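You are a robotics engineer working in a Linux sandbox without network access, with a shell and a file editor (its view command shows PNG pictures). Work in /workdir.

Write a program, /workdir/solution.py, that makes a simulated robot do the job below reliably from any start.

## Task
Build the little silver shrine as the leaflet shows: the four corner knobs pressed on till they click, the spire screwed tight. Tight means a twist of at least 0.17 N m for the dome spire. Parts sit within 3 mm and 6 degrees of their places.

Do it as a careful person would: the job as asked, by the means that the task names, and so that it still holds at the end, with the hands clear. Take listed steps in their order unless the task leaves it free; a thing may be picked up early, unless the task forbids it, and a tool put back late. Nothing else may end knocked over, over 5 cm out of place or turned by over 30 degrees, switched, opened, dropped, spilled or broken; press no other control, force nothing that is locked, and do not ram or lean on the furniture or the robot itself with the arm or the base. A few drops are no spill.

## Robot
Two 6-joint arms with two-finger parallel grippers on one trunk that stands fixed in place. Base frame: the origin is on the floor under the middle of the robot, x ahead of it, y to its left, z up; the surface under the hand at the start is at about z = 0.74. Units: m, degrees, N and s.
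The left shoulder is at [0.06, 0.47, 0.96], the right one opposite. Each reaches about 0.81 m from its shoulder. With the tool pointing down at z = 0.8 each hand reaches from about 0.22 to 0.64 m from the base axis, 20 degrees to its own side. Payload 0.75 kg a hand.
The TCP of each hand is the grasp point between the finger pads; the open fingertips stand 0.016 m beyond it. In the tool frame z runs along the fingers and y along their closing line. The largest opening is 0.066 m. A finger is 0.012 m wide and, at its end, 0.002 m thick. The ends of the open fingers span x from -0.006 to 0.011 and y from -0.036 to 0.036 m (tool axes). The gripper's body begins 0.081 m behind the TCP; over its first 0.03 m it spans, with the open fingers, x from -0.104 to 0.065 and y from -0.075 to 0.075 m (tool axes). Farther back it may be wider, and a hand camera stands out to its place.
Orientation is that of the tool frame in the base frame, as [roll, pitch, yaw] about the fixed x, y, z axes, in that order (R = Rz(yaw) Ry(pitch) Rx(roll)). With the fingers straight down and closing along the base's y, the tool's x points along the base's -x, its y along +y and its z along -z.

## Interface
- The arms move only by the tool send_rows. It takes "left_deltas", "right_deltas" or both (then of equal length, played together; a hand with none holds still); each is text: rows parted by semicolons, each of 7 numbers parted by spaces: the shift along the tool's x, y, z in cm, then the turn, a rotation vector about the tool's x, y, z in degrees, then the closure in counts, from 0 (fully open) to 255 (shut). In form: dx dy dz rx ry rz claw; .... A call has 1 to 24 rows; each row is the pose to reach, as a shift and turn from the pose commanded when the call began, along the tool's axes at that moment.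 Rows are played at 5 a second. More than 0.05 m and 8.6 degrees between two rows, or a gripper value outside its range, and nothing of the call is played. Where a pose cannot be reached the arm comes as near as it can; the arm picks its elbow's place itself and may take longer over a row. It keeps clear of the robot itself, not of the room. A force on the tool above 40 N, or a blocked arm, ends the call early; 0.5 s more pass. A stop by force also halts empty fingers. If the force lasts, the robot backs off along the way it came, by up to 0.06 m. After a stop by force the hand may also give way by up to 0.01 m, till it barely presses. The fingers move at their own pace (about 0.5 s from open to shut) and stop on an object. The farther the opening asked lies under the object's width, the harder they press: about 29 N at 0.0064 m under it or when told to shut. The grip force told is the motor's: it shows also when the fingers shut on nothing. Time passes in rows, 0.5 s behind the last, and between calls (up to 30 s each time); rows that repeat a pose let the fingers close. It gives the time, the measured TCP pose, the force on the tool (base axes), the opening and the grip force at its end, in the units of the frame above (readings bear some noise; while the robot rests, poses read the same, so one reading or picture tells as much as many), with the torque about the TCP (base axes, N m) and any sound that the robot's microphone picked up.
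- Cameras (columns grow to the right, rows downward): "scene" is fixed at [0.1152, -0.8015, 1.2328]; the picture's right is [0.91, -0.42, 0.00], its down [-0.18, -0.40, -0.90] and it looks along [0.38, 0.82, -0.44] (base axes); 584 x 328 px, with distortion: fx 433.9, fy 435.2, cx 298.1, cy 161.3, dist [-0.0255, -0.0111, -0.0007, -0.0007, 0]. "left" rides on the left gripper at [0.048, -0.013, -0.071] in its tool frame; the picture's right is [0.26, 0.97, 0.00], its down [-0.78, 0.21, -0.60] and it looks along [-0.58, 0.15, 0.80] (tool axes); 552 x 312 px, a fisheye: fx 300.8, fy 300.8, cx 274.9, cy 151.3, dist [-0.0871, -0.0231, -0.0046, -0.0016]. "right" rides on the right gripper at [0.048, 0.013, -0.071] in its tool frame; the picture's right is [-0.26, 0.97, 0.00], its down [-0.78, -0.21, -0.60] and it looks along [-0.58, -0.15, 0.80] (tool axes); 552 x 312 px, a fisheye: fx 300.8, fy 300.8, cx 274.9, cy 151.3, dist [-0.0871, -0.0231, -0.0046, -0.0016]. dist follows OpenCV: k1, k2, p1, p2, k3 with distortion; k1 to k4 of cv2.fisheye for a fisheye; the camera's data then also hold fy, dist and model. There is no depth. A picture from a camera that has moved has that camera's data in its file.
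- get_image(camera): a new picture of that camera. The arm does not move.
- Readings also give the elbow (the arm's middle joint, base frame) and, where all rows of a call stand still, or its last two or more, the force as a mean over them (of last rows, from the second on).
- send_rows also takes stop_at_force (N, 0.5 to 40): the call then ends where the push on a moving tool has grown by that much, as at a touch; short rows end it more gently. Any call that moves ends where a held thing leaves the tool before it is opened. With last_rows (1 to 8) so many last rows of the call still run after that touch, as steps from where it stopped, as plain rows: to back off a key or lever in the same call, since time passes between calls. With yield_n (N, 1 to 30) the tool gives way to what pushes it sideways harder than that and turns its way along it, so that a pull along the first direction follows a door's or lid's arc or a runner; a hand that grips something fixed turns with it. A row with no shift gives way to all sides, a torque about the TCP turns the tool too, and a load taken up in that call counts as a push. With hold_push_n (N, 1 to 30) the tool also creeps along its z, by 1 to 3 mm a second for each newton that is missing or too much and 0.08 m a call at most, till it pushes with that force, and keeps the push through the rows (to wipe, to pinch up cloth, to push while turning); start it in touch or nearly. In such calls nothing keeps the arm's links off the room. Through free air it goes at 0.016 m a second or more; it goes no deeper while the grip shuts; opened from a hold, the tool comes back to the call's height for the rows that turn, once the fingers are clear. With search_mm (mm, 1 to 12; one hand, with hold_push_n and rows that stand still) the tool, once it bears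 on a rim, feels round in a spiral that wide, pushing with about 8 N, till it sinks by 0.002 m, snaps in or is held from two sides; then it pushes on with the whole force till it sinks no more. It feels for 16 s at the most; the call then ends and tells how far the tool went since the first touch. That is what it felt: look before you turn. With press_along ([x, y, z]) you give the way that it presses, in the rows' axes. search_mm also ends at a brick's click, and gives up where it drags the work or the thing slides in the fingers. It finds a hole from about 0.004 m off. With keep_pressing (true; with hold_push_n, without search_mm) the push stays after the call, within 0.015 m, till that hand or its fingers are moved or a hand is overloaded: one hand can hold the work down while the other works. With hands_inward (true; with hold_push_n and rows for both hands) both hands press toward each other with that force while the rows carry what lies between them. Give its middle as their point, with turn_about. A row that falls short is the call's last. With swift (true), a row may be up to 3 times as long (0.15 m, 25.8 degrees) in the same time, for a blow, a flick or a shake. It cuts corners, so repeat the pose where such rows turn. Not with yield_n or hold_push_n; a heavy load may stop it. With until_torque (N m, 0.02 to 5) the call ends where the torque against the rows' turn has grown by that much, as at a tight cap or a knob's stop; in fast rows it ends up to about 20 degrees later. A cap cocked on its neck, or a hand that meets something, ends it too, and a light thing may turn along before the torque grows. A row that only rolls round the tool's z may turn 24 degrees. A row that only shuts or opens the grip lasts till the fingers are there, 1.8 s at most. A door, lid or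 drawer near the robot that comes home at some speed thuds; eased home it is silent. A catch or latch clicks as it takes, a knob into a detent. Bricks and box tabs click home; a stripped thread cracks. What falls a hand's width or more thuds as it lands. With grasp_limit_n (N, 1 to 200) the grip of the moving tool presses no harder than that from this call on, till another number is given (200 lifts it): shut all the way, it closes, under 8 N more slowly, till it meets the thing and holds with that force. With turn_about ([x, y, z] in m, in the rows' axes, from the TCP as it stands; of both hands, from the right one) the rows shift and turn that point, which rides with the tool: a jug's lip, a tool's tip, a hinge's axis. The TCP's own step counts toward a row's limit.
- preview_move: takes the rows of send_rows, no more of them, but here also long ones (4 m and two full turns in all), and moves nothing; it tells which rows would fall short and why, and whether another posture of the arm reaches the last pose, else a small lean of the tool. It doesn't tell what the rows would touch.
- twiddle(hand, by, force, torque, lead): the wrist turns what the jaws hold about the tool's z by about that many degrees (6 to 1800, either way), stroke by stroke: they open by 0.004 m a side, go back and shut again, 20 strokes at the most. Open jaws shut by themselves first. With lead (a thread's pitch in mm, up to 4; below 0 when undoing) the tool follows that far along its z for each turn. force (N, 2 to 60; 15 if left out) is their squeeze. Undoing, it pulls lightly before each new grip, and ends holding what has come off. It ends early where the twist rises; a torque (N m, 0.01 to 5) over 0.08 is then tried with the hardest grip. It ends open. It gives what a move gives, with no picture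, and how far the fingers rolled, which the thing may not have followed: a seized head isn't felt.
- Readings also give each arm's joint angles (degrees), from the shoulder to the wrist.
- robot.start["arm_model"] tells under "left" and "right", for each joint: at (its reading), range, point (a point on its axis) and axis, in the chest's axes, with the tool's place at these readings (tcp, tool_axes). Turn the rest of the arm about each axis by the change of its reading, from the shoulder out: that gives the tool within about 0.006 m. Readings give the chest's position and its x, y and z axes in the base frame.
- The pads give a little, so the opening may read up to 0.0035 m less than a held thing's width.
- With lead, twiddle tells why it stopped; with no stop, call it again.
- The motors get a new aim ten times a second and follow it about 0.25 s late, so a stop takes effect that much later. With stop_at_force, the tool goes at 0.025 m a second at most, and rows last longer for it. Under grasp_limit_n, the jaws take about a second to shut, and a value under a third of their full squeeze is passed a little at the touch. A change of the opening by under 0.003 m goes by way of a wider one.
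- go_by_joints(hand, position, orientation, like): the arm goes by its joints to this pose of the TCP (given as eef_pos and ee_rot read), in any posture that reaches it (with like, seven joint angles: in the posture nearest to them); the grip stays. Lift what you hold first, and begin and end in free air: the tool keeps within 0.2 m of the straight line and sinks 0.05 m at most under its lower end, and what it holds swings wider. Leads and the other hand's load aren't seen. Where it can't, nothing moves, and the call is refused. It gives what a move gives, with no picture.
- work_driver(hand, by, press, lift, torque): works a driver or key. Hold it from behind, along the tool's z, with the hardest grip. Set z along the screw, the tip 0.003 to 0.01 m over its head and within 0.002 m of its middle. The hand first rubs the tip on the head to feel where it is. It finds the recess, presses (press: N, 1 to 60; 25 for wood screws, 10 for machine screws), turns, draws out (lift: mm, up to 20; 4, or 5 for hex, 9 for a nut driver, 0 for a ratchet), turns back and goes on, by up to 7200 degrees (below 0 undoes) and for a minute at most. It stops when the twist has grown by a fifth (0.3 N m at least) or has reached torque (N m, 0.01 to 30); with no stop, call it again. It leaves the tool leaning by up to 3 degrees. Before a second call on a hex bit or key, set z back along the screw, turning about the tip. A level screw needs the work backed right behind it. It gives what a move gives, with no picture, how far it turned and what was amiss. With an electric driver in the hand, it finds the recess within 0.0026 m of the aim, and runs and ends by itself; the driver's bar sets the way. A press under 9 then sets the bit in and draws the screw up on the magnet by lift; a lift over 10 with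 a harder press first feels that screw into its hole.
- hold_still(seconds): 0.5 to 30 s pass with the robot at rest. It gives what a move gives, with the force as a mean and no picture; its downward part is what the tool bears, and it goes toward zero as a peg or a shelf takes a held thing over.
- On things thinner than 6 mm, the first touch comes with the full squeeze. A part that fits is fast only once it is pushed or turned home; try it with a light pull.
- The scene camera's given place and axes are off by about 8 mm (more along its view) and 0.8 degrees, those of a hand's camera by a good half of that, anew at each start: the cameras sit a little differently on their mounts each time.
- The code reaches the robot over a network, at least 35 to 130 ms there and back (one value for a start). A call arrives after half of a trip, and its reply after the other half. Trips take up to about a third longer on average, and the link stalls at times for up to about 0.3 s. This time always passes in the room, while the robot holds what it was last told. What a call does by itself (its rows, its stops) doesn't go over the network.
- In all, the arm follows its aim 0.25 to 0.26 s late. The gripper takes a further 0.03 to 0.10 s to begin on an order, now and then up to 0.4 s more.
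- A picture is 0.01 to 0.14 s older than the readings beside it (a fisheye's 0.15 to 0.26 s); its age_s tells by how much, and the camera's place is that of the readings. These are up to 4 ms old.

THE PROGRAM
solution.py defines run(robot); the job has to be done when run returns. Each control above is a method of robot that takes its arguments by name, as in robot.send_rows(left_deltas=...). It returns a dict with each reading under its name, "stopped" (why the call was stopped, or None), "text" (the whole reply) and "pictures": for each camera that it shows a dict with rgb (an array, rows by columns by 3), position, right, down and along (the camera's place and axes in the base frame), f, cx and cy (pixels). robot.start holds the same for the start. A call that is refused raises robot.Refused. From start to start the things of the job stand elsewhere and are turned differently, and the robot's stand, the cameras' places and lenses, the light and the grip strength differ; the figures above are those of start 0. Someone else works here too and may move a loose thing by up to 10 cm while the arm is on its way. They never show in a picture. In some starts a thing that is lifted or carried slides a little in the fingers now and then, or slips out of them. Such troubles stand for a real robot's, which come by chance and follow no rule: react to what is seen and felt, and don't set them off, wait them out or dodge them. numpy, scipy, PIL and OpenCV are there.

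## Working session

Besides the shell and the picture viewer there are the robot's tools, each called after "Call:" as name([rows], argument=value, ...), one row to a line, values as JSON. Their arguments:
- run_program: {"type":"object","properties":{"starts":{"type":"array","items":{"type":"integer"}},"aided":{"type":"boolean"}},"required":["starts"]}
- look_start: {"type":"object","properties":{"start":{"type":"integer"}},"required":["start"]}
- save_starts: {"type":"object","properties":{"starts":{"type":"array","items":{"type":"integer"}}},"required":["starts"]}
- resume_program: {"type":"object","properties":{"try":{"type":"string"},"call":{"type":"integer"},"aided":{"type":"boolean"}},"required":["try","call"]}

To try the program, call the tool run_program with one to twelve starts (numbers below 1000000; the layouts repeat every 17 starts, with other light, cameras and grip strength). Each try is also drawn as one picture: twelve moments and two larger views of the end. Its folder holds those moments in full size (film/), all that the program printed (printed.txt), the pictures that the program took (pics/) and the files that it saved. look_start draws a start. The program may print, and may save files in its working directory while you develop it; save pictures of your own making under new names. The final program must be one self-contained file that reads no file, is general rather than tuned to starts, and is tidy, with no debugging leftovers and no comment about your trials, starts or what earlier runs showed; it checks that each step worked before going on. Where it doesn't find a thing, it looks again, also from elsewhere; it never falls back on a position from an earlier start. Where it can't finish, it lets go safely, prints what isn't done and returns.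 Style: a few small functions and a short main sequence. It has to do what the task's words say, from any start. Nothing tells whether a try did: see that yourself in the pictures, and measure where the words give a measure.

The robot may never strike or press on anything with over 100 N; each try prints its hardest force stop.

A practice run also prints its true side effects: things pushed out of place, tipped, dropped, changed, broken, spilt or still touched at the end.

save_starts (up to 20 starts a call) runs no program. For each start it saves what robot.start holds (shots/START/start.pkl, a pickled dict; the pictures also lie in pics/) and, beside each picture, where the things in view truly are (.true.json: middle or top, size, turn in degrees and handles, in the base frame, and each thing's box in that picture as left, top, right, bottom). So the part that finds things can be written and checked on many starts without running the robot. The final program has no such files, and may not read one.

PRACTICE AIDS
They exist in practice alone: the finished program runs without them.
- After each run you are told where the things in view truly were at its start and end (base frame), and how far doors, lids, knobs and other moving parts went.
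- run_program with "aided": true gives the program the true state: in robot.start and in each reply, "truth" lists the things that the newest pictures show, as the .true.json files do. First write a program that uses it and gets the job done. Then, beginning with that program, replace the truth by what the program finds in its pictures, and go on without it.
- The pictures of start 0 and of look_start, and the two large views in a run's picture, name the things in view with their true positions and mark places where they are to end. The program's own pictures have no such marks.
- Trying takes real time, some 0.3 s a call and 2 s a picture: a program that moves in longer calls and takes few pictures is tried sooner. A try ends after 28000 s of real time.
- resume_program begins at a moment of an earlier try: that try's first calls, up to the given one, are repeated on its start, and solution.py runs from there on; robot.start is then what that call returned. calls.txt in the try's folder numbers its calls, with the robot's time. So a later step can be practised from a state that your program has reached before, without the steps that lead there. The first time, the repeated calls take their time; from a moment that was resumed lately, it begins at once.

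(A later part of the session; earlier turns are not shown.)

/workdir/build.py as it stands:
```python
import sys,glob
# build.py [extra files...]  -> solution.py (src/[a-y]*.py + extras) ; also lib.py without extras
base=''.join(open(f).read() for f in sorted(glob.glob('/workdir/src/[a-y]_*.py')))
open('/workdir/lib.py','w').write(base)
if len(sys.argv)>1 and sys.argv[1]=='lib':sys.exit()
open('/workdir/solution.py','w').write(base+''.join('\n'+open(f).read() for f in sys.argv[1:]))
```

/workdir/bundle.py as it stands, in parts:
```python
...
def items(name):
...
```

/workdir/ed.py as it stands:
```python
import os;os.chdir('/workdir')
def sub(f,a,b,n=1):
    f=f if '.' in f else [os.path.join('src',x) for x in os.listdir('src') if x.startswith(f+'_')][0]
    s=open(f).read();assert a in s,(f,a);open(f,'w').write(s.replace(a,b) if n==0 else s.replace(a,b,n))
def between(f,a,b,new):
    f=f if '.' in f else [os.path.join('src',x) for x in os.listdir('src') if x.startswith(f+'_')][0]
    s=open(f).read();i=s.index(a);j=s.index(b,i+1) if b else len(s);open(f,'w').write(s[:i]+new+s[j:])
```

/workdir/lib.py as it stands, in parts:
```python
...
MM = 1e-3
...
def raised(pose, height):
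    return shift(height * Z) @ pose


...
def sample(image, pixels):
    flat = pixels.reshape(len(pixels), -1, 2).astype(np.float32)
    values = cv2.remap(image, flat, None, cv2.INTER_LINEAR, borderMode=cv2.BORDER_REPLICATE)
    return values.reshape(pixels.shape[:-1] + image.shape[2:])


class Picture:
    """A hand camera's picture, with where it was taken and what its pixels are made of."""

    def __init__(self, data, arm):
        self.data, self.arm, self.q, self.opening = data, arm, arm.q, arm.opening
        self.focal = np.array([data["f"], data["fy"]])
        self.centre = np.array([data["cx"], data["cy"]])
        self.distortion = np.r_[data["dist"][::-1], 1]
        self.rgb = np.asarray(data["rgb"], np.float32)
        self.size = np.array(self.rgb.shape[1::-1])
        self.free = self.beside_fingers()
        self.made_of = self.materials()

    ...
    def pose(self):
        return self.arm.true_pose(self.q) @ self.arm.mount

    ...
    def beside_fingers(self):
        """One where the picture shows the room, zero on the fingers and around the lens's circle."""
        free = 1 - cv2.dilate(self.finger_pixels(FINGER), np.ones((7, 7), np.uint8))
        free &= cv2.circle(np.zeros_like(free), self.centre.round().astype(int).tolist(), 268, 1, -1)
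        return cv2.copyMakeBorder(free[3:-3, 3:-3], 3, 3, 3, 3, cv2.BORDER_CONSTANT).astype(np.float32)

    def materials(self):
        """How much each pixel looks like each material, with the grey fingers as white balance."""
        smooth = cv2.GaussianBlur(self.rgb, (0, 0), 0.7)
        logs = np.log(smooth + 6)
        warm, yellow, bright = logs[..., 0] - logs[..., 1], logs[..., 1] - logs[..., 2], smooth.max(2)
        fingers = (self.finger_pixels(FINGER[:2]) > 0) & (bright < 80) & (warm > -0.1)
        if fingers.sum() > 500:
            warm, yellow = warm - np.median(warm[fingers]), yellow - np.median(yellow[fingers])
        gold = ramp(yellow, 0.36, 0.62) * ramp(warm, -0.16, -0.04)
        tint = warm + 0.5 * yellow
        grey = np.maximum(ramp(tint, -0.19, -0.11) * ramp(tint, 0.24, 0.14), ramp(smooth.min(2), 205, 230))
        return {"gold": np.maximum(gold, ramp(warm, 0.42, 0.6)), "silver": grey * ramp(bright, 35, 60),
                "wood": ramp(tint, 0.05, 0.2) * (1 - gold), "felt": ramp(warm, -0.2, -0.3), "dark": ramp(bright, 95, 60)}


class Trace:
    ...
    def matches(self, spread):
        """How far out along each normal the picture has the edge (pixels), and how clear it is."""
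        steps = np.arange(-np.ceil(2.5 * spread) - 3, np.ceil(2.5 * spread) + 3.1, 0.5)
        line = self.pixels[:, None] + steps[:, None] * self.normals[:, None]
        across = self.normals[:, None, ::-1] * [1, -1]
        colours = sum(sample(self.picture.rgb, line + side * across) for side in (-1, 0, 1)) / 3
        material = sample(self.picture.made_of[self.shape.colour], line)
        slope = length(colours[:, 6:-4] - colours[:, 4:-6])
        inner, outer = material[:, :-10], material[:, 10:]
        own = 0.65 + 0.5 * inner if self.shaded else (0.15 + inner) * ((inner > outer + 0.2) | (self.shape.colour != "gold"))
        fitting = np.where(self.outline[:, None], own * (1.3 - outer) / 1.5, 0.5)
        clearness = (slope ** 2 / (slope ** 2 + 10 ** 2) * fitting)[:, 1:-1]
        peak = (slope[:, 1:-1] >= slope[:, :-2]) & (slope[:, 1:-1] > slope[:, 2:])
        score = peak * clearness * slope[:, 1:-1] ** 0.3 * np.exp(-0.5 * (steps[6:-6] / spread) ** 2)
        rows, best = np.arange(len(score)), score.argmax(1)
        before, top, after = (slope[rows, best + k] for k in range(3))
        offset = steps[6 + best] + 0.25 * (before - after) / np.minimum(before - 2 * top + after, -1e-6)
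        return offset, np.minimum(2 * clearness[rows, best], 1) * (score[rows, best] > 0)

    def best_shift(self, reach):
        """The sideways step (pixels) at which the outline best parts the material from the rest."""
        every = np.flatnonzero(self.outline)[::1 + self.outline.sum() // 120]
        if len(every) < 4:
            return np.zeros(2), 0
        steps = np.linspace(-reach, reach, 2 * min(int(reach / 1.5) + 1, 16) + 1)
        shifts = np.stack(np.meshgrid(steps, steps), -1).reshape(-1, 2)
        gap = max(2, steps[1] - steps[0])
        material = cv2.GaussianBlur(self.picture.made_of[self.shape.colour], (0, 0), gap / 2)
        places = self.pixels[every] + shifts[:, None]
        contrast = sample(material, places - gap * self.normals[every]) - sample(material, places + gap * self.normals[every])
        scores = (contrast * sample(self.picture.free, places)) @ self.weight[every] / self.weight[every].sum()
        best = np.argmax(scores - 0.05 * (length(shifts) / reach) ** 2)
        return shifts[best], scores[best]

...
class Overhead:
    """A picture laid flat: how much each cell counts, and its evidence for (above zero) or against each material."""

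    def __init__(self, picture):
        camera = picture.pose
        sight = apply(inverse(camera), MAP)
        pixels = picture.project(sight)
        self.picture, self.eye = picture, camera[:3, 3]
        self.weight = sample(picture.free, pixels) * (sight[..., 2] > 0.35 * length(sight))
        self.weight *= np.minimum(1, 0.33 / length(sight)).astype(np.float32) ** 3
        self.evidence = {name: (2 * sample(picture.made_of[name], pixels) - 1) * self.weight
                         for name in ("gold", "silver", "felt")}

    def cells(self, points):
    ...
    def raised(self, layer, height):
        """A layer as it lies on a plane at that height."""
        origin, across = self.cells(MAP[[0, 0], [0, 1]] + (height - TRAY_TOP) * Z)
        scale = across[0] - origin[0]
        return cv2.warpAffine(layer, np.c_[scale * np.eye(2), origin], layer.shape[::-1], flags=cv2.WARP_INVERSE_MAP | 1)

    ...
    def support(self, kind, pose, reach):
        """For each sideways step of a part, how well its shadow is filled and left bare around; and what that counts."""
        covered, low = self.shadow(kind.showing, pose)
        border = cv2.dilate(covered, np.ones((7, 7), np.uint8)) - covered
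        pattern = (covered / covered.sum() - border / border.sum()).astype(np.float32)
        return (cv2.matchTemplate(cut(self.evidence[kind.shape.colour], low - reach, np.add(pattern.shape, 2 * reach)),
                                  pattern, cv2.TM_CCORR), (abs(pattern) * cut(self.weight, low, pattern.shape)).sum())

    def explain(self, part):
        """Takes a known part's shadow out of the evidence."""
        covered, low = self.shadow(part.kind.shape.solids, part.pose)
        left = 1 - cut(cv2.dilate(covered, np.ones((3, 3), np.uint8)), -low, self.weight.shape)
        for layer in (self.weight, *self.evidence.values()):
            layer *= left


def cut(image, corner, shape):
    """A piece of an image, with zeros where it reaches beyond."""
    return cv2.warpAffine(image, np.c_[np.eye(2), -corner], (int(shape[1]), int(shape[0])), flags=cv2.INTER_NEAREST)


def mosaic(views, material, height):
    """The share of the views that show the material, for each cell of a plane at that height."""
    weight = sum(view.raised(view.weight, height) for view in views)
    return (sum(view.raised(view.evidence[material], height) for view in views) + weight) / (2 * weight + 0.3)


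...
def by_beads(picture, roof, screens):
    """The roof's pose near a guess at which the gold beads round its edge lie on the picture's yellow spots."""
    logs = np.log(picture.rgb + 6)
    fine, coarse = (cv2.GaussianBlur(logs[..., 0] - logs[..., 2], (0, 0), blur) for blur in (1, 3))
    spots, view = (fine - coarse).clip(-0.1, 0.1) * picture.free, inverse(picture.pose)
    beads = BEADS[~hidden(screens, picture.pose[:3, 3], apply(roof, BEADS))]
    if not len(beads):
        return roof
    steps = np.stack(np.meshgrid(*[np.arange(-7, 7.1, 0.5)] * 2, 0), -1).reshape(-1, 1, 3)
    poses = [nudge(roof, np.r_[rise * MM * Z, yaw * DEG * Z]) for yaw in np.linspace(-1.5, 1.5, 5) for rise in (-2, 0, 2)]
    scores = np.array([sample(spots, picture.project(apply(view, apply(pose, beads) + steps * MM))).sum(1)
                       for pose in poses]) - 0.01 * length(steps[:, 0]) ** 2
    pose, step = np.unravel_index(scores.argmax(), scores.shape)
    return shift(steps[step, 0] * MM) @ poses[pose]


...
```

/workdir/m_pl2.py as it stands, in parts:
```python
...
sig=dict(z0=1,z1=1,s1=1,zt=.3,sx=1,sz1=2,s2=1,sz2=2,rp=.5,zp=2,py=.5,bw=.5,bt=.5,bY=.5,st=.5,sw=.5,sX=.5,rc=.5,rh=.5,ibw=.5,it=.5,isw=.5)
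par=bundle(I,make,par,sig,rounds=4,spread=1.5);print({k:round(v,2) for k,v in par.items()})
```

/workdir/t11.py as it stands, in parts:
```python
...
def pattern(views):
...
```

```bash
cd /workdir; for s in 21 34 31 22; do tail -n 2 runs/017_start$s/dev.txt | cut -c1-160; ls -la --time-style=full-iso runs/017_start$s | grep -v png | tail -n +4 | cut -c24-; ls runs/017_start$s/.link; done
```

```text
[49]    corner knob [0.375, -0.538, 0.749] tilt 86 yaw -80 
[49] == drag [ 467.41 -138.53  751.76    0.08   -0.16  -89.41]
nt   4096 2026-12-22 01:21:45.322023093 +0000 .link
nt   1893 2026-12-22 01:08:45.753996226 +0000 dev.txt
nt   4096 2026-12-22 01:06:55.003524837 +0000 pics
nt      0 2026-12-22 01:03:49.113986003 +0000 printed.txt
nt  96708 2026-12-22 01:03:47.786895638 +0000 solution.py
answer0
answer1
answer10
answer11
answer12
answer13
answer14
answer15
answer16
answer17
answer18
answer19
answer2
answer20
answer21
answer22
answer23
answer24
answer25
answer26
answer27
answer28
answer29
answer3
answer30
answer31
answer32
answer33
answer34
answer35
answer36
answer37
answer38
answer39
answer4
answer40
answer41
answer42
answer43
answer44
answer45
answer46
answer47
answer48
answer49
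answer5
answer50
answer6
answer7
answer8
answer9
call1
call10
call11
call12
call13
call14
call15
call16
call17
call18
call19
call2
call20
call21
call22
call23
call24
call25
call26
call27
call28
call29
call3
call30
call31
call32
call33
call34
call35
call36
call37
call38
call39
call4
call40
call41
call42
call43
call44
call45
call46
call47
call48
call49
call5
call50
call51
call6
call7
call8
call9
pid
up
[51]     find_mount None 1.00 1.00 [-2.22 -1.5   1.47  0.11 -0.42 -0.07]
[56]   plinth [ 381.16 -171.31  752.      0.      0.    115.95] [0.67 0.77 0.63 0.76 0.73 0.74 0.55 0.62 0.56 0.48 0.65]
nt   4096 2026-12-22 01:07:21.735251502 +0000 .link
nt    645 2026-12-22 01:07:42.153994034 +0000 dev.txt
nt   4096 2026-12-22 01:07:21.734736111 +0000 pics
nt      0 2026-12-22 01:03:48.380009661 +0000 printed.txt
nt  96708 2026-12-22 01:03:46.970075157 +0000 solution.py
answer0
answer1
answer10
answer11
answer12
answer13
answer14
answer15
answer16
answer17
answer18
answer19
answer2
answer20
answer21
answer22
answer23
answer24
answer25
answer26
answer27
answer28
answer29
answer3
answer30
answer31
answer32
answer33
answer34
answer35
answer36
answer37
answer38
answer39
answer4
answer40
answer41
answer42
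answer43
answer44
answer45
answer46
answer47
answer48
answer49
answer5
answer50
answer51
answer52
answer53
answer54
answer55
answer56
answer6
answer7
answer8
answer9
call1
call10
call11
call12
call13
call14
call15
call16
call17
call18
call19
call2
call20
call21
call22
call23
call24
call25
call26
call27
call28
call29
call3
call30
call31
call32
call33
call34
call35
call36
call37
call38
call39
call4
call40
call41
call42
call43
call44
call45
call46
call47
call48
call49
call5
call50
call51
call52
call53
call54
call55
call56
call6
call7
call8
call9
pid
up
[51]     find_mount None 1.00 1.00 [ 4.59 -0.96 -1.8   0.09  0.43 -0.07]
[53]   plinth [ 487.75 -178.07  752.      0.      0.    -78.19] [0.42 0.65 0.44 0.68 0.79 0.82 0.56 0.78 0.63 0.65 0.74 0.55 0.59]
nt   4096 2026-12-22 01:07:47.353994213 +0000 .link
nt    665 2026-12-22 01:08:20.037995340 +0000 dev.txt
nt   4096 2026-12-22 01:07:47.346688449 +0000 pics
nt      0 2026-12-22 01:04:20.546576395 +0000 printed.txt
nt  96708 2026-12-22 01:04:19.277863012 +0000 solution.py
answer0
answer1
answer10
answer11
answer12
answer13
answer14
answer15
answer16
answer17
answer18
answer19
answer2
answer20
answer21
answer22
answer23
answer24
answer25
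answer26
answer27
answer28
answer29
answer3
answer30
answer31
answer32
answer33
answer34
answer35
answer36
answer37
answer38
answer39
answer4
answer40
answer41
answer42
answer43
answer44
answer45
answer46
answer47
answer48
answer49
answer5
answer50
answer51
answer52
answer53
answer6
answer7
answer8
answer9
call1
call10
call11
call12
call13
call14
call15
call16
call17
call18
call19
call2
call20
call21
call22
call23
call24
call25
call26
call27
call28
call29
call3
call30
call31
call32
call33
call34
call35
call36
call37
call38
call39
call4
call40
call41
call42
call43
call44
call45
call46
call47
call48
call49
call5
call50
call51
call52
call53
call6
call7
call8
call9
pid
up

[61] END t=126
nt    1224 1970-01-01 00:00:00.000000000 +0000 calls.txt
nt    2835 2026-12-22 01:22:26.978024529 +0000 dev.txt
nt    4096 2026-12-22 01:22:38.934024941 +0000 film
nt  264616 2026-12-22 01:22:26.986024529 +0000 log.pkl
nt    4096 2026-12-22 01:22:10.654023966 +0000 pics
nt    1251 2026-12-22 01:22:26.990024529 +0000 printed.txt
nt   96708 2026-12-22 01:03:48.455745371 +0000 solution.pyls: cannot access 'runs/017_start22/.link': No such file or directory
```

```bash
cd /workdir; export OMP_NUM_THREADS=1; cat > e6.py <<'EOF'
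from ed import *
sub('c','''    return values.reshape(pixels.shape[:-1] + image.shape[2:])''','''    return values.reshape(pixels.shape[:-1] + image.shape[2:]).astype(np.float32)''')
sub('c','''    """A hand camera's picture, with where it was taken and what its pixels are made of."""''','''    """A hand camera's picture, with where it was taken and what its pixels are made of (0 to 255)."""''')
sub('c','self.rgb = np.asarray(data["rgb"], np.float32)','self.rgb = np.ascontiguousarray(data["rgb"], np.uint8)')
sub('c','self.made_of = self.materials()','self.made_of = {name: (255 * share).round().astype(np.uint8) for name, share in self.materials().items()}')
sub('c','cv2.BORDER_CONSTANT).astype(np.float32)','cv2.BORDER_CONSTANT)')
sub('c','smooth = cv2.GaussianBlur(self.rgb, (0, 0), 0.7)','smooth = cv2.GaussianBlur(self.rgb.astype(np.float32), (0, 0), 0.7)')
sub('c','material = sample(self.picture.made_of[self.shape.colour], line)','material = sample(self.picture.made_of[self.shape.colour], line) / 255')
sub('c','material = cv2.GaussianBlur(self.picture.made_of[self.shape.colour], (0, 0), gap / 2)','material = cv2.GaussianBlur(self.picture.made_of[self.shape.colour] / np.float32(255), (0, 0), gap / 2)')
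sub('k','logs = np.log(picture.rgb + 6)','logs = np.log(picture.rgb + np.float32(6))')
sub('i','''    """A picture laid flat: how much each cell counts, and its evidence for (above zero) or against each material."""''','''    """A picture laid flat: how much each cell counts, and what it is made of."""''')
sub('i','''        self.evidence = {name: (2 * sample(picture.made_of[name], pixels) - 1) * self.weight
                         for name in ("gold", "silver", "felt")}
''','''        self.made_of = {name: sample(picture.made_of[name], pixels).astype(np.uint8) for name in ("gold", "silver", "felt")}
''')
sub('i','''        return (cv2.matchTemplate(cut(self.evidence[kind.shape.colour], low - reach, np.add(pattern.shape, 2 * reach)),
                                  pattern, cv2.TM_CCORR), (abs(pattern) * cut(self.weight, low, pattern.shape)).sum())
''','''        material, weight = (cut(layer, low - reach, np.add(pattern.shape, 2 * reach))
                            for layer in (self.made_of[kind.shape.colour], self.weight))
        return (cv2.matchTemplate((material / np.float32(127.5) - 1) * weight, pattern, cv2.TM_CCORR),
                (abs(pattern) * weight[reach:-reach, reach:-reach]).sum())
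''')
sub('i','''        left = 1 - cut(cv2.dilate(covered, np.ones((3, 3), np.uint8)), -low, self.weight.shape)
        for layer in (self.weight, *self.evidence.values()):
            layer *= left
''','''        self.weight *= 1 - cut(cv2.dilate(covered, np.ones((3, 3), np.uint8)), -low, self.weight.shape)
''')
sub('i','''    return (sum(view.raised(view.evidence[material], height) for view in views) + weight) / (2 * weight + 0.3)''','''    return sum(view.raised(view.made_of[material] * view.weight, height) for view in views) / 255 / (weight + 0.15)''')
sub('m1.py',"print({k","for p in f:print(p.kind.name,(p.middle/MM).round(),p.pose[2,2].round(2))\n#print({k")
EOF
python3 e6.py; python3 build.py lib; python3 m1.py; grep -n "\.rgb\|made_of" lib.py | cut -c1-150; grep -A17 STOCK runs/016_start5/dev.txt | head -19 | tail -15 | cut -c1-80
```

```text
import 108 MB
24 pics 185 MB
views 246 MB
recognised 15 29s 248 MB
roof [343. 188. 754.] 0.99
pillar [ 397. -350.  812.] 1.0
pillar [ 397. -291.  812.] 1.0
pillar [ 328. -348.  812.] 1.0
pillar [ 326. -290.  812.] 1.0
dome [316.  33. 766.] 1.0
arched panel [ 517. -291.  787.] 1.0
lotus seat [ 583. -179.  760.] 0.82
side railing [ 534. -386.  777.] 1.0
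side railing [543. -34. 777.] 1.0
spire [278. -84. 766.] 1.0
corner knob [ 265. -237.  761.] 1.0
corner knob [ 266. -320.  761.] 1.0
corner knob [ 326. -483.  749.] 1.0
corner knob [ 587. -352.  749.] 1.0
222:        self.rgb = np.ascontiguousarray(data["rgb"], np.uint8)
223:        self.size = np.array(self.rgb.shape[1::-1])
225:        self.made_of = {name: (255 * share).round().astype(np.uint8) for name, share in self.materials().items()}
246:        covered = np.zeros(self.rgb.shape[:2], np.uint8)
263:        smooth = cv2.GaussianBlur(self.rgb.astype(np.float32), (0, 0), 0.7)
306:        colours = sum(sample(self.picture.rgb, line + side * across) for side in (-1, 0, 1)) / 3
307:        material = sample(self.picture.made_of[self.shape.colour], line) / 255
328:        material = cv2.GaussianBlur(self.picture.made_of[self.shape.colour] / np.float32(255), (0, 0), gap / 2)
724:    mean = Picture(dict(pictures[0].data, rgb=np.mean([picture.rgb for picture in pictures], 0)), arm)
1116:        self.made_of = {name: sample(picture.made_of[name], pixels).astype(np.uint8) for name in ("gold", "silver", "felt")}
1146:                            for layer in (self.made_of[kind.shape.colour], self.weight))
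1164:    return sum(view.raised(view.made_of[material] * view.weight, height) for view in views) / 255 / (weight + 0.15)
1381:    logs = np.log(picture.rgb + np.float32(6))
[55]    roof [0.343, 0.191, 0.785] tilt 7 yaw 128 
[55]    pillar [0.397, -0.35, 0.809] tilt 0 yaw 0 
[55]    pillar [0.397, -0.291, 0.809] tilt 0 yaw 0 
[55]    pillar [0.33, -0.348, 0.809] tilt 0 yaw 0 
[55]    pillar [0.326, -0.29, 0.809] tilt 0 yaw 0 
[55]    dome [0.316, 0.033, 0.771] tilt 0 yaw 0 
[55]    arched panel [0.517, -0.291, 0.796] tilt 0 yaw 90 
[55]    lotus seat [0.583, -0.179, 0.759] tilt 35 yaw 0 
[55]    side railing [0.534, -0.386, 0.775] tilt 0 yaw 90 
[55]    side railing [0.543, -0.034, 0.775] tilt 0 yaw 90 
[55]    spire [0.278, -0.084, 0.777] tilt 0 yaw 0 
[55]    corner knob [0.265, -0.236, 0.766] tilt 0 yaw 0 
[55]    corner knob [0.266, -0.32, 0.766] tilt 0 yaw 0 
[55]    corner knob [0.326, -0.483, 0.754] tilt 0 yaw 0 
--
```

```bash
cd /workdir && ls && wc -l src/*.py
```

```text
b1.py
b2.py
b3.py
b4.py
b5.npy
b5.py
b6.py
b7.py
b8.py
b9.py
body.pkl
build.py
bundle.py
calls.py
cam0.py
d1.py
d2.py
d3.py
d4.py
d5.py
d6.py
d7.py
d8.py
dev.py
dev.txt
dry.py
dry_all.sh
e1.py
e2.py
e3.py
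e4.py
e5.py
e6.py
e7.py
e8.py
ed.py
f1.py
finger.pkl
fit0.py
fv.py
h1.py
h2.py
h3.py
hook.py
k1.py
k10.py
k11.py
k12.py
k2.py
k3.py
k4.py
k5.py
k6.py
k7.py
k8.py
k9.py
kin19.pkl
kin3.pkl
kin38.pkl
kin57.pkl
kin76.pkl
kin95.pkl
l1.py
l2.py
l3.py
l4.py
lg.sh
lg2.sh
lib.py
lib0.py
lib1.py
m1.py
m_all.py
m_finger.py
m_holder.py
m_knob.py
m_pl2.py
m_plinth.py
mkres.py
mont.py
o1.txt
o2.txt
p1.py
p2.py
p3.py
p4.py
p5.py
pics
q1.py
q2.py
q3.py
q4.py
q5.py
q6.py
q7.py
q8.py
r1.py
r2.py
r3.py
r4.py
r5.py
runs
s1.py
sh.py
shots
show.py
solution.py
src
src_ctx10a
src_ctx4
src_ctx7
src_ctx9a
st1.py
st2.py
st3.py
st4.py
st5.py
st6.py
start0
t1.py
t10.py
t11.py
t12.py
t2.py
t3.py
t4.py
t5.py
t6.py
t7.py
t8.py
t9.py
tab.py
track.py
v
x_body.py
x_data.py
x_e.py
x_exp1.py
x_res.py
x_truth.py
   96 src/a_geometry.py
   87 src/b_shapes.py
  190 src/c_vision.py
  233 src/d_arm.py
  109 src/e_parts.py
   35 src/f_calibration.py
  106 src/g_bench.py
  239 src/h_planning.py
  149 src/i_recognition.py
  107 src/j_survey.py
  382 src/k_handling.py
   55 src/l_main.py
 1788 total
```

```bash
cd /workdir && cat src/k_handling.py src/l_main.py
```

```text
# ---------------------------------------------------------------- handling

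CLEAR = {"gold": 0.6, "silver": 0.35}


def see_loose(bench, part, picture):
    """Puts a loose part's pose right by a close picture, trying the like ways in which it may rest, and then all."""
    def fit_from(guess):
        upright, lying = guess[2, 2] > 0.998, guess[2, 2] < 0.5
        turns = (1, 1, 3) if upright else (3, 3, 12) if lying else (8, 8, 3)
        fit = Fit(picture, kind.shape, guess, slack(6, 6, 2, *turns), 20, screens=bench.screens(part), shaded=True)
        return (fit.score + 0.05 * upright) * min(1, fit.seen / 0.4), fit.pose

    kind = part.kind
    others = [] if kind.holder else list(rests(bench, kind, part.middle))
    alike = [pose for pose in others
             if pose[:3, 2] @ part.pose[:3, 2] > 0.7 and (kind.round or abs(pose[:3, 0] @ part.pose[:3, 0]) > 0.995)]
    for guesses in ([part.pose] + alike, [part.pose] + others):
        score, pose = max(map(fit_from, guesses), key=lambda entry: entry[0])
        if score > max(CLEAR[kind.shape.colour], 0.45):
            part.pose = pose
            return
    raise Trouble(f"the {kind.name} is not where it was")


def by_beads(picture, roof, screens):
    """The roof's pose near a guess at which the gold beads round its edge lie on the picture's yellow spots."""
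    logs = np.log(picture.rgb + np.float32(6))
    fine, coarse = (cv2.GaussianBlur(logs[..., 0] - logs[..., 2], (0, 0), blur) for blur in (1, 3))
    spots, view = (fine - coarse).clip(-0.1, 0.1) * picture.free, inverse(picture.pose)
    beads = BEADS[~hidden(screens, picture.pose[:3, 3], apply(roof, BEADS))]
    if not len(beads):
        return roof
    steps = np.stack(np.meshgrid(*[np.arange(-7, 7.1, 0.5)] * 2, 0), -1).reshape(-1, 1, 3)
    poses = [nudge(roof, np.r_[rise * MM * Z, yaw * DEG * Z]) for yaw in np.linspace(-1.5, 1.5, 5) for rise in (-2, 0, 2)]
    scores = np.array([sample(spots, picture.project(apply(view, apply(pose, beads) + steps * MM))).sum(1)
                       for pose in poses]) - 0.01 * length(steps[:, 0]) ** 2
    pose, step = np.unravel_index(scores.argmax(), scores.shape)
    return shift(steps[step, 0] * MM) @ poses[pose]


def see_base(bench, base, picture, again=False):
    """Puts the pose of the shrine or of a holder right by a picture, if it is in view."""
    guess, spreads, reach = ((base.pose, slack(1, 1, 1, 0.4, 0.4, 0.6), 0) if again else
                             (righted(base.pose), slack(4, 4, 2, 0.7, 0.7, 2), 12))
    screens = bench.screens(base)
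    fit = Fit(picture, base.kind.shape, guess, spreads, reach, screens=screens)
    if base.kind is ROOF and fit.score < 0.85:
        beaded = Fit(picture, ROOF.shape, by_beads(picture, righted(base.pose), screens), slack(1, 1, 2, 0.7, 0.7, 0.7),
                     spreads=(2, 1.3, 1.1), screens=screens)
        fit = beaded if beaded.score > fit.score - 0.1 else fit
    if fit.seen > 0.08 and fit.score > 0.3:
        bench.update(base, fit.pose)
    elif fit.seen > 0.2:
        raise Trouble(f"the {base.kind.name} is not where it was")


def see_held(arm, picture):
    """Finds how the part sits in the fingers, where it may have slid or swung; gives the share of its edges found."""
    def fit_from(guess, *spreads, **options):
        covariance = slack(*spreads, about=pads, pose=guess)
        return Fit(picture, kind.shape, guess, covariance, camera=arm.mount, shaded=True, **options)

    def shifted_fits():
        if kind.flat:
            return [fit_from(arm.hold @ shift(aside * MM * X), 1.5, 0.7, 1.5, 0.7, 0.7, 1) for aside in range(-10, 11, 2)]
        down = -arm.tool[2, :3] * [1, 0, 1]
        return [fit_from(shift(pads + slip * MM * down) @ turn(swing * DEG * Y) @ shift(-pads) @ arm.hold,
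                         3, 1, 3, 1.5, 6, 2, reach=10, spreads=(6, 4, 3, 2, 1.3, 1.1))
                for slip, swing in [(slip, 0) for slip in range(-4, 13, 4)] + [(0, side * swing) for side in (-1, 1) for swing in (10, 25, 45)]]

    kind, pads = arm.load.kind, arm.grasp.pads
    best = fit_from(arm.hold, 1.5, 0.7, 1.5, 0.7, 2, 1)
    if best.score < (0.7 if kind.flat else 0.6):
        shifted = max(shifted_fits(), key=lambda fit: fit.score)
        best = shifted if shifted.score > best.score + 0.15 else best
    if best.score > 0.42:
        arm.hold = best.pose
    arm.load.pose = arm.tool @ arm.hold
    return best.score


def take_hold(arm, part, grasp):
    """Brings the open fingers down on both sides of a part, and shuts them."""
    goal = part.pose @ grasp.entry
    place = apply(goal, grasp.pads)
    arm.slide(backed(goal, 0.02), raised(goal, 0.008))
    arm.line_up(grasp.pads, place)
    arm.dip(grasp.pads, place[2] + 4 * MM)
    arm.play([arm.aim] * 3)
    arm.dip(grasp.pads, place[2] - 2 * MM * part.lying)
    arm.lean(0)
    arm.set_opening(0)
    if not grasp.fits(arm.opening):
        raise Trouble(f"the fingers missed the {part.kind.name}")
    miss = apply(inverse(arm.tool) @ part.pose, grasp.point) - grasp.pads
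    arm.load, arm.grasp, arm.hold = part, grasp, shift(miss * [1, 0, 1]) @ inverse(grasp.tool)


def lift(arm):
    """Raises the held part clear of its holder or of the ground."""
    part, height = arm.load, arm.load.at[2] + 0.018
    for _ in range(4):
        arm.lean(0)
        if arm.joints_for(arm.tool)[2] < 55 * DEG:
            arm.heave(arm.hold[:3, 3], 0.016)
        else:
            arm.slide(raised(arm.tool, 0.024), pace=0.006)
        if not arm.grasp.fits(arm.opening):
            raise Trouble(f"the {part.kind.name} slipped out")
        if part.at[2] > height:
            return
    arm.load = None
    raise Trouble(f"the {part.kind.name} is stuck")


def pick(bench, move):
    """Lifts a part, unless it turns out to lie otherwise than the move was planned for."""
    arm, part, believed = move.arm, move.part, move.part.pose
    arm.preset(move.grasp.wide)
    travel(bench, arm, backed(part.pose @ move.grasp.entry, HOVER))
    see_loose(bench, part, arm.look())
    change = step_to(believed, part.pose)
    if length(change[:3]) > 8 * MM or length(change[3:]) > 8 * DEG:
        return False
    take_hold(arm, part, move.grasp)
    lift(arm)
    if see_held(arm, arm.look()) < 0.5 and part.kind.flat:
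        stand(bench, arm)
    return True


def best_spin(bench, arm, part, grasp, goal):
    """The part's handiest spin at the goal, as it sits in the fingers or else as it was meant to."""
    for tool in (inverse(arm.hold), grasp.tool) if arm.load else (grasp.tool,):
        costs = put_costs(bench, arm, Grasp(part.kind, tool, grasp.pads), goal, bench.others(part))
        costs = costs if part.kind.round else costs[::12]
        if costs.min() < np.inf:
            return SPINS[costs.argmin() * 24 // len(costs)]
    raise Trouble(f"there is no room to set the {part.kind.name} down")


def stand(bench, arm):
    """Rests the held plate's tab on the board and eases the grip for a moment, which sets it upright in the fingers."""
    part, grasp, points = arm.load, arm.grasp, bench.others(arm.load)
    goal = min(map(Goal, free_spots(bench, part, SPINS[:12:2])), default=None,
               key=lambda goal: put_costs(bench, arm, grasp, goal, points).min())
    if goal is None:
        raise Trouble("there is no free spot on the board")
    tool = goal.pose @ best_spin(bench, arm, part, grasp, goal) @ inverse(arm.hold)
    travel(bench, arm, raised(tool, 0.035))
    arm.slide(raised(tool, 0.016))
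    arm.dip(arm.hold[:3, 3], TRAY_TOP - 8 * MM)
    arm.lean(0)
    level = part.pose @ turn(np.arctan2(*part.pose[2, [0, 2]]) * Y)
    arm.set_opening(part.kind.width + 4 * MM)
    arm.dip(grasp.pads, TRAY_TOP + part.kind.grip_height)
    arm.lean(0)
    arm.set_opening(0)
    foot = apply(inverse(arm.tool), level[:3, 3] * [1, 1, 0] + TRAY_TOP * Z) * [1, 0, 1]
    arm.hold = shift(foot) @ turn(turn_of(inverse(arm.tool) @ level @ inverse(arm.hold)) * Y) @ shift(-arm.hold[:3, 3]) @ arm.hold
    lift(arm)
    see_held(arm, arm.look())


def release(bench, arm):
    """Opens the fingers as far as there is room, and draws them back."""
    part, grasp = arm.load, arm.grasp
    arm.load = None
    arm.lean(0 if part.kind is KNOB else 1.5, grasp.pads)
    roomy = bench.gaps(arm.tool, grasp.wide, bench.others(part))[0].min() > 2 * MM
    arm.set_opening(grasp.wide if roomy else grasp.ajar)
    arm.slide(backed(arm.tool, 0.025), arm.within_reach(backed(arm.tool, HOVER)))


def put_down(bench, arm, pose):
    """Stands the held part on the board."""
    part = arm.load
    travel(bench, arm, raised(pose @ inverse(arm.hold), 0.03))
    see_held(arm, arm.look())
    goal = pose @ inverse(arm.hold)
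    arm.slide(raised(goal, 0.005))
    arm.dip(arm.grasp.pads, apply(goal, arm.grasp.pads)[2] - MM)
    arm.lean(3, arm.grasp.pads)
    pose = shift((part.at - pose[:3, 3]) * [1, 1, 0]) @ pose
    release(bench, arm)
    part.pose = pose


def sink(arm, seat, feelers):
    """Lowers the held part to its seat, touching down a little aside where it does not go in; tells whether it got there.

    A part that touches down too early has slid in the fingers.
    """
    def gap():
        return arm.load.at[2] - seat[2, 3]

    kind = arm.load.kind
    for aside in feelers:
        entry, foot = shift(aside + kind.depth * Z) @ seat, arm.hold[:3, 3]
        if gap() < kind.depth + 4 * MM:
            arm.slide(raised(entry, 6 * MM) @ inverse(arm.hold), pace=0.004)
        arm.line_up(foot, entry[:3, 3])
        arm.dip(foot, entry[2, 3] - 4 * MM)
        before = np.inf
        while 2 * MM < gap() < before - 5 * MM:
            before = gap()
            arm.feel_down(before - MM)
        if gap() < min(kind.depth / 2, (3.5 if kind is ROOF else 5) * MM):
            arm.lean(5, foot)
            return length(arm.load.at - seat[:3, 3]) < 7 * MM
        if gap() > kind.depth + 2 * MM:
            arm.load.pose = raised(arm.load.pose, kind.depth - gap())
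            arm.hold = inverse(arm.tool) @ arm.load.pose
    return False


def click(arm, snaps):
    """Presses the held knob, harder and harder, till more than so many snaps have been heard; tells whether they were."""
    for force in (8, 12):
        if arm.sounds.count("snap") == snaps:
            arm.lean(force, arm.hold[:3, 3])
    return arm.sounds.count("snap") > snaps


def set_in(bench, arm, base, place):
    """Fits the held part to its place on the shrine or on a holder."""
    def above(height):
        return raised(base.pose @ place, kind.depth + height) @ inverse(arm.hold)

    kind, snaps = arm.load.kind, arm.sounds.count("snap")
    for radius in (1.8, 2.4, 3.2):
        travel(bench, arm, above(0.025))
        for height in (0.009, None):
            picture = arm.look()
            if not kind.flat:
                see_held(arm, picture)
            see_base(bench, base, picture, again=not height)
            if height:
                arm.slide(above(height))
        feelers = np.vstack([0 * Z, ring(radius * MM, 0, corners=6)[[0, 3, 1, 4, 2, 5]]])
        if sink(arm, base.pose @ place, feelers) and (kind is not KNOB or click(arm, snaps)):
            return
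        arm.slide(raised(arm.tool, above(0.006)[2, 3] - arm.tool[2, 3]), arm.within_reach(above(0.025)), pace=0.005)
        if kind.flat:
            stand(bench, arm)
    raise Trouble(f"the {kind.name} would not go in")


def see_built(bench, part, picture):
    """The pose at which a picture shows a part of the shrine, if it does."""
    see_base(bench, bench.top, picture)
    fit = Fit(picture, part.kind.shape, part.pose, slack(2, 2, 1.5, 1.5, 1.5, 2), 10, screens=bench.screens(part), shaded=True)
    return fit.pose if fit.score > CLEAR[part.kind.shape.colour] and fit.seen > 0.2 else None


def check_seated(bench, arm, part):
    """Makes sure that a part stands in its place on the shrine, from other sides too if need be."""
    if all(see_built(bench, part, picture) is None for picture in chain([arm.look()], circle(bench, arm, part.middle))):
        bench.parts.remove(part)
        raise Trouble(f"the {part.kind.name} is not in its place")


def carry_out(bench, move):
    """Takes a part to its goal: a place on the shrine, a holder or a spot on the board."""
    arm, part, goal = move.arm, move.part, move.goal
    base = goal.base
    place = goal.pose if base is None else inverse(base.pose) @ goal.pose
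    if part.kind is ROOF and base:
        spin = best_spin(bench, arm, part, move.grasp, goal)
        travel(bench, arm, raised(goal.pose @ spin @ move.grasp.tool, ROOF.depth + 0.01))
        see_base(bench, base, arm.look())
    if not pick(bench, move):
        return
    place = place @ best_spin(bench, arm, part, move.grasp, goal)
    if base is None:
        return put_down(bench, arm, place)
    set_in(bench, arm, base, place)
    release(bench, arm)
    part.pose = base.pose @ place
    if base.place is not None:
        part.place = base.place @ place
        check_seated(bench, arm, part)


def draw_near(bench):
    """Drags the plinth by its centre pin to where the hand can reach the top of the shrine."""
    plinth, place = bench.plinth, CENTRE_PIN.places[0]
    move = plan_drag(bench, Part(CENTRE_PIN, plinth.pose @ place))
    if move is not NO_MOVE:
        arm, grasp = move.arm, move.grasp
        arm.preset(grasp.wide)
        travel(bench, arm, backed(move.part.pose @ grasp.entry, HOVER))
        see_base(bench, plinth, arm.look())
        move.part.pose = plinth.pose @ place
        take_hold(arm, move.part, grasp)
        arm.slide(shift((move.goal.pose[:3, 3] - move.part.at) * [1, 1, 0]) @ arm.tool, pace=0.006)
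        bench.update(plinth, shift((move.part.at - apply(plinth.pose, place[:3, 3])) * [1, 1, 0]) @ plinth.pose)
        release(bench, arm)
        plinth.pose = sight_plinth([*circle(bench, arm, plinth.middle)], [plinth.pose])[0]


def press_again(bench, knob):
    """Takes hold of a knob on its pin and presses it."""
    arm = bench.builder
    move = plan_move(bench, arm, knob, [Goal(knob.pose)], bench.others(knob), KNOB.lean)
    if move is NO_MOVE:
        raise Trouble("a corner knob cannot be reached")
    arm.preset(move.grasp.wide)
    travel(bench, arm, backed(knob.pose @ move.grasp.tool, 0.025))
    seen, snaps = see_built(bench, knob, arm.look()), arm.sounds.count("snap")
    take_hold(arm, Part(KNOB, knob.pose if seen is None else seen, knob.place), move.grasp)
    click(arm, snaps)
    release(bench, arm)


def click_knobs(bench):
    """Presses the knobs once more, in turn, while any has popped off again."""
    knobs = bench.built(KNOB)
    for knob in knobs * 2:
        if bench.clicked() < len(knobs):
            press_again(bench, knob)
    if bench.clicked() < len(knobs):
        raise Trouble("a corner knob would not click")


def roll(arm, angle, pace, **options):
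    """Turns the last joint alone to an angle, by pace a row; tells why it was stopped, if it was."""
    if arm.aim is None:
        arm.take_aim()
    turns = np.linspace(0, angle - arm.aim[5], int(abs(angle - arm.aim[5]) / pace) + 2)[1:]
    return arm.send([arm.aim + by * ROLL for by in turns], **options)


def centre_on_spire(bench, arm, spire):
    """A grasp whose turning axis is the spire's, found from two opposite views; the hand ends above it."""
    pads = 10 * MM * Z
    tool = shift(SPIRE.grip_height * Z) @ turn(np.pi * Y) @ shift(-pads)
    q = arm.joints_for(righted(spire.pose) @ tool)
    arm.preset(Grasp(SPIRE, tool, pads).wide)
    travel(bench, arm, backed(arm.true_pose(q + (STROKE - q[5]) * ROLL), 0.02))
    places = []
    for angle in (STROKE, -STROKE):
        roll(arm, angle, 20 * DEG)
        arm.play([arm.aim])
        fit = Fit(arm.look(), SPIRE.shape, righted(spire.pose), slack(3, 3, 2, 0.5, 0.5, 1), 15, shaded=True)
        if fit.score < 0.5:
            raise Trouble("the spire is not on its stud")
        places.append(fit.pose[:3, 3])
    spire.pose = shift(np.mean(places, 0) - spire.at) @ righted(spire.pose)
    q = arm.joints_for(spire.pose @ tool)
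    return Grasp(SPIRE, inverse(spire.pose) @ arm.true_pose(q + (-STROKE - q[5]) * ROLL), pads)


def screw_tight(bench):
    """Runs the spire down in strokes of the last joint till it stops, then tightens it slowly."""
    def lean(force):
        arm.lean(force, q=np.where(SHOULDER + ROLL, arm.q, centred))

    arm, spire = bench.builder, bench.built(SPIRE)[0]
    grasp = centre_on_spire(bench, arm, spire)
    take_hold(arm, spire, grasp)
    arm.load, seated, centred = None, False, arm.q
    for _ in range(20):
        lean(9 if seated else 2)
        if seated:
            bench.tight = bool(roll(arm, arm.q[5] + 66 * DEG, 3 * DEG, until_torque=TIGHT))
        else:
            seated = bool(roll(arm, STROKE, 8 * DEG, until_torque=0.08))
        lean(0)
        arm.set_opening(grasp.wide)
        if bench.tight:
            break
        roll(arm, -STROKE, 20 * DEG)
        arm.play([arm.aim])
        arm.set_opening(0)
    arm.set_opening(FULL_OPENING)
    arm.slide(backed(arm.tool, 0.02), arm.within_reach(backed(arm.tool, 0.06)))
    if not bench.tight:
        raise Trouble("the spire would not get tight")


# --------------------------------------------------------------------- job

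def build(bench):
    """Goes through the leaflet's steps that are still open."""
    if not bench.built(SEAT) and bench.builder.distance(bench.plinth.at) > FARTHEST_PLINTH:
        draw_near(bench)
    for kind in LEAFLET:
        for _ in range(6 * len(kind.places)):
            if bench.open_places(kind):
                carry_out(bench, next_move(bench, kind))
        if bench.open_places(kind):
            raise Trouble(f"the {kind.name} was not fitted")
        click_knobs(bench)
    if not bench.tight:
        screw_tight(bench)
    click_knobs(bench)


def let_go(bench, arm):
    """Frees a hand after a trouble: what it still holds is set down, and it backs away."""
    part = arm.load
    if part and part.place is None and arm.grasp.fits(arm.opening):
        arm.slide(arm.within_reach(raised(arm.tool, 0.025)))
        for goal in resting_places(bench, part):
            with suppress(Trouble):
                spin = best_spin(bench, arm, part, arm.grasp, goal)
                if goal.base is None:
                    return put_down(bench, arm, goal.pose @ spin)
                set_in(bench, arm, goal.base, spin)
                return release(bench, arm)
    arm.load = None
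    arm.set_opening(arm.opening + 0.012)
    arm.slide(arm.within_reach(backed(arm.tool, HOVER)))


def run(robot):
    bench = Bench(robot)
    for _ in range(8):
        try:
            take_stock(bench)
            build(bench)
            break
        except (Trouble, robot.Refused) as trouble:
            print("Trouble:", trouble)
            for arm in list(bench.unparked):
                with suppress(Trouble, robot.Refused):
                    let_go(bench, arm)
    for arm in bench.arms:
        with suppress(Trouble, robot.Refused):
            park(bench, arm)
    missing = [kind.name for kind in LEAFLET if len(bench.built(kind)) < len(kind.places)]
    missing += ["clicking the knobs"] * (bench.clicked() < 4) + ["tightening the spire"] * (not bench.tight)
    print("Not done: " + ", ".join(missing) if missing else "The shrine is built.")
```

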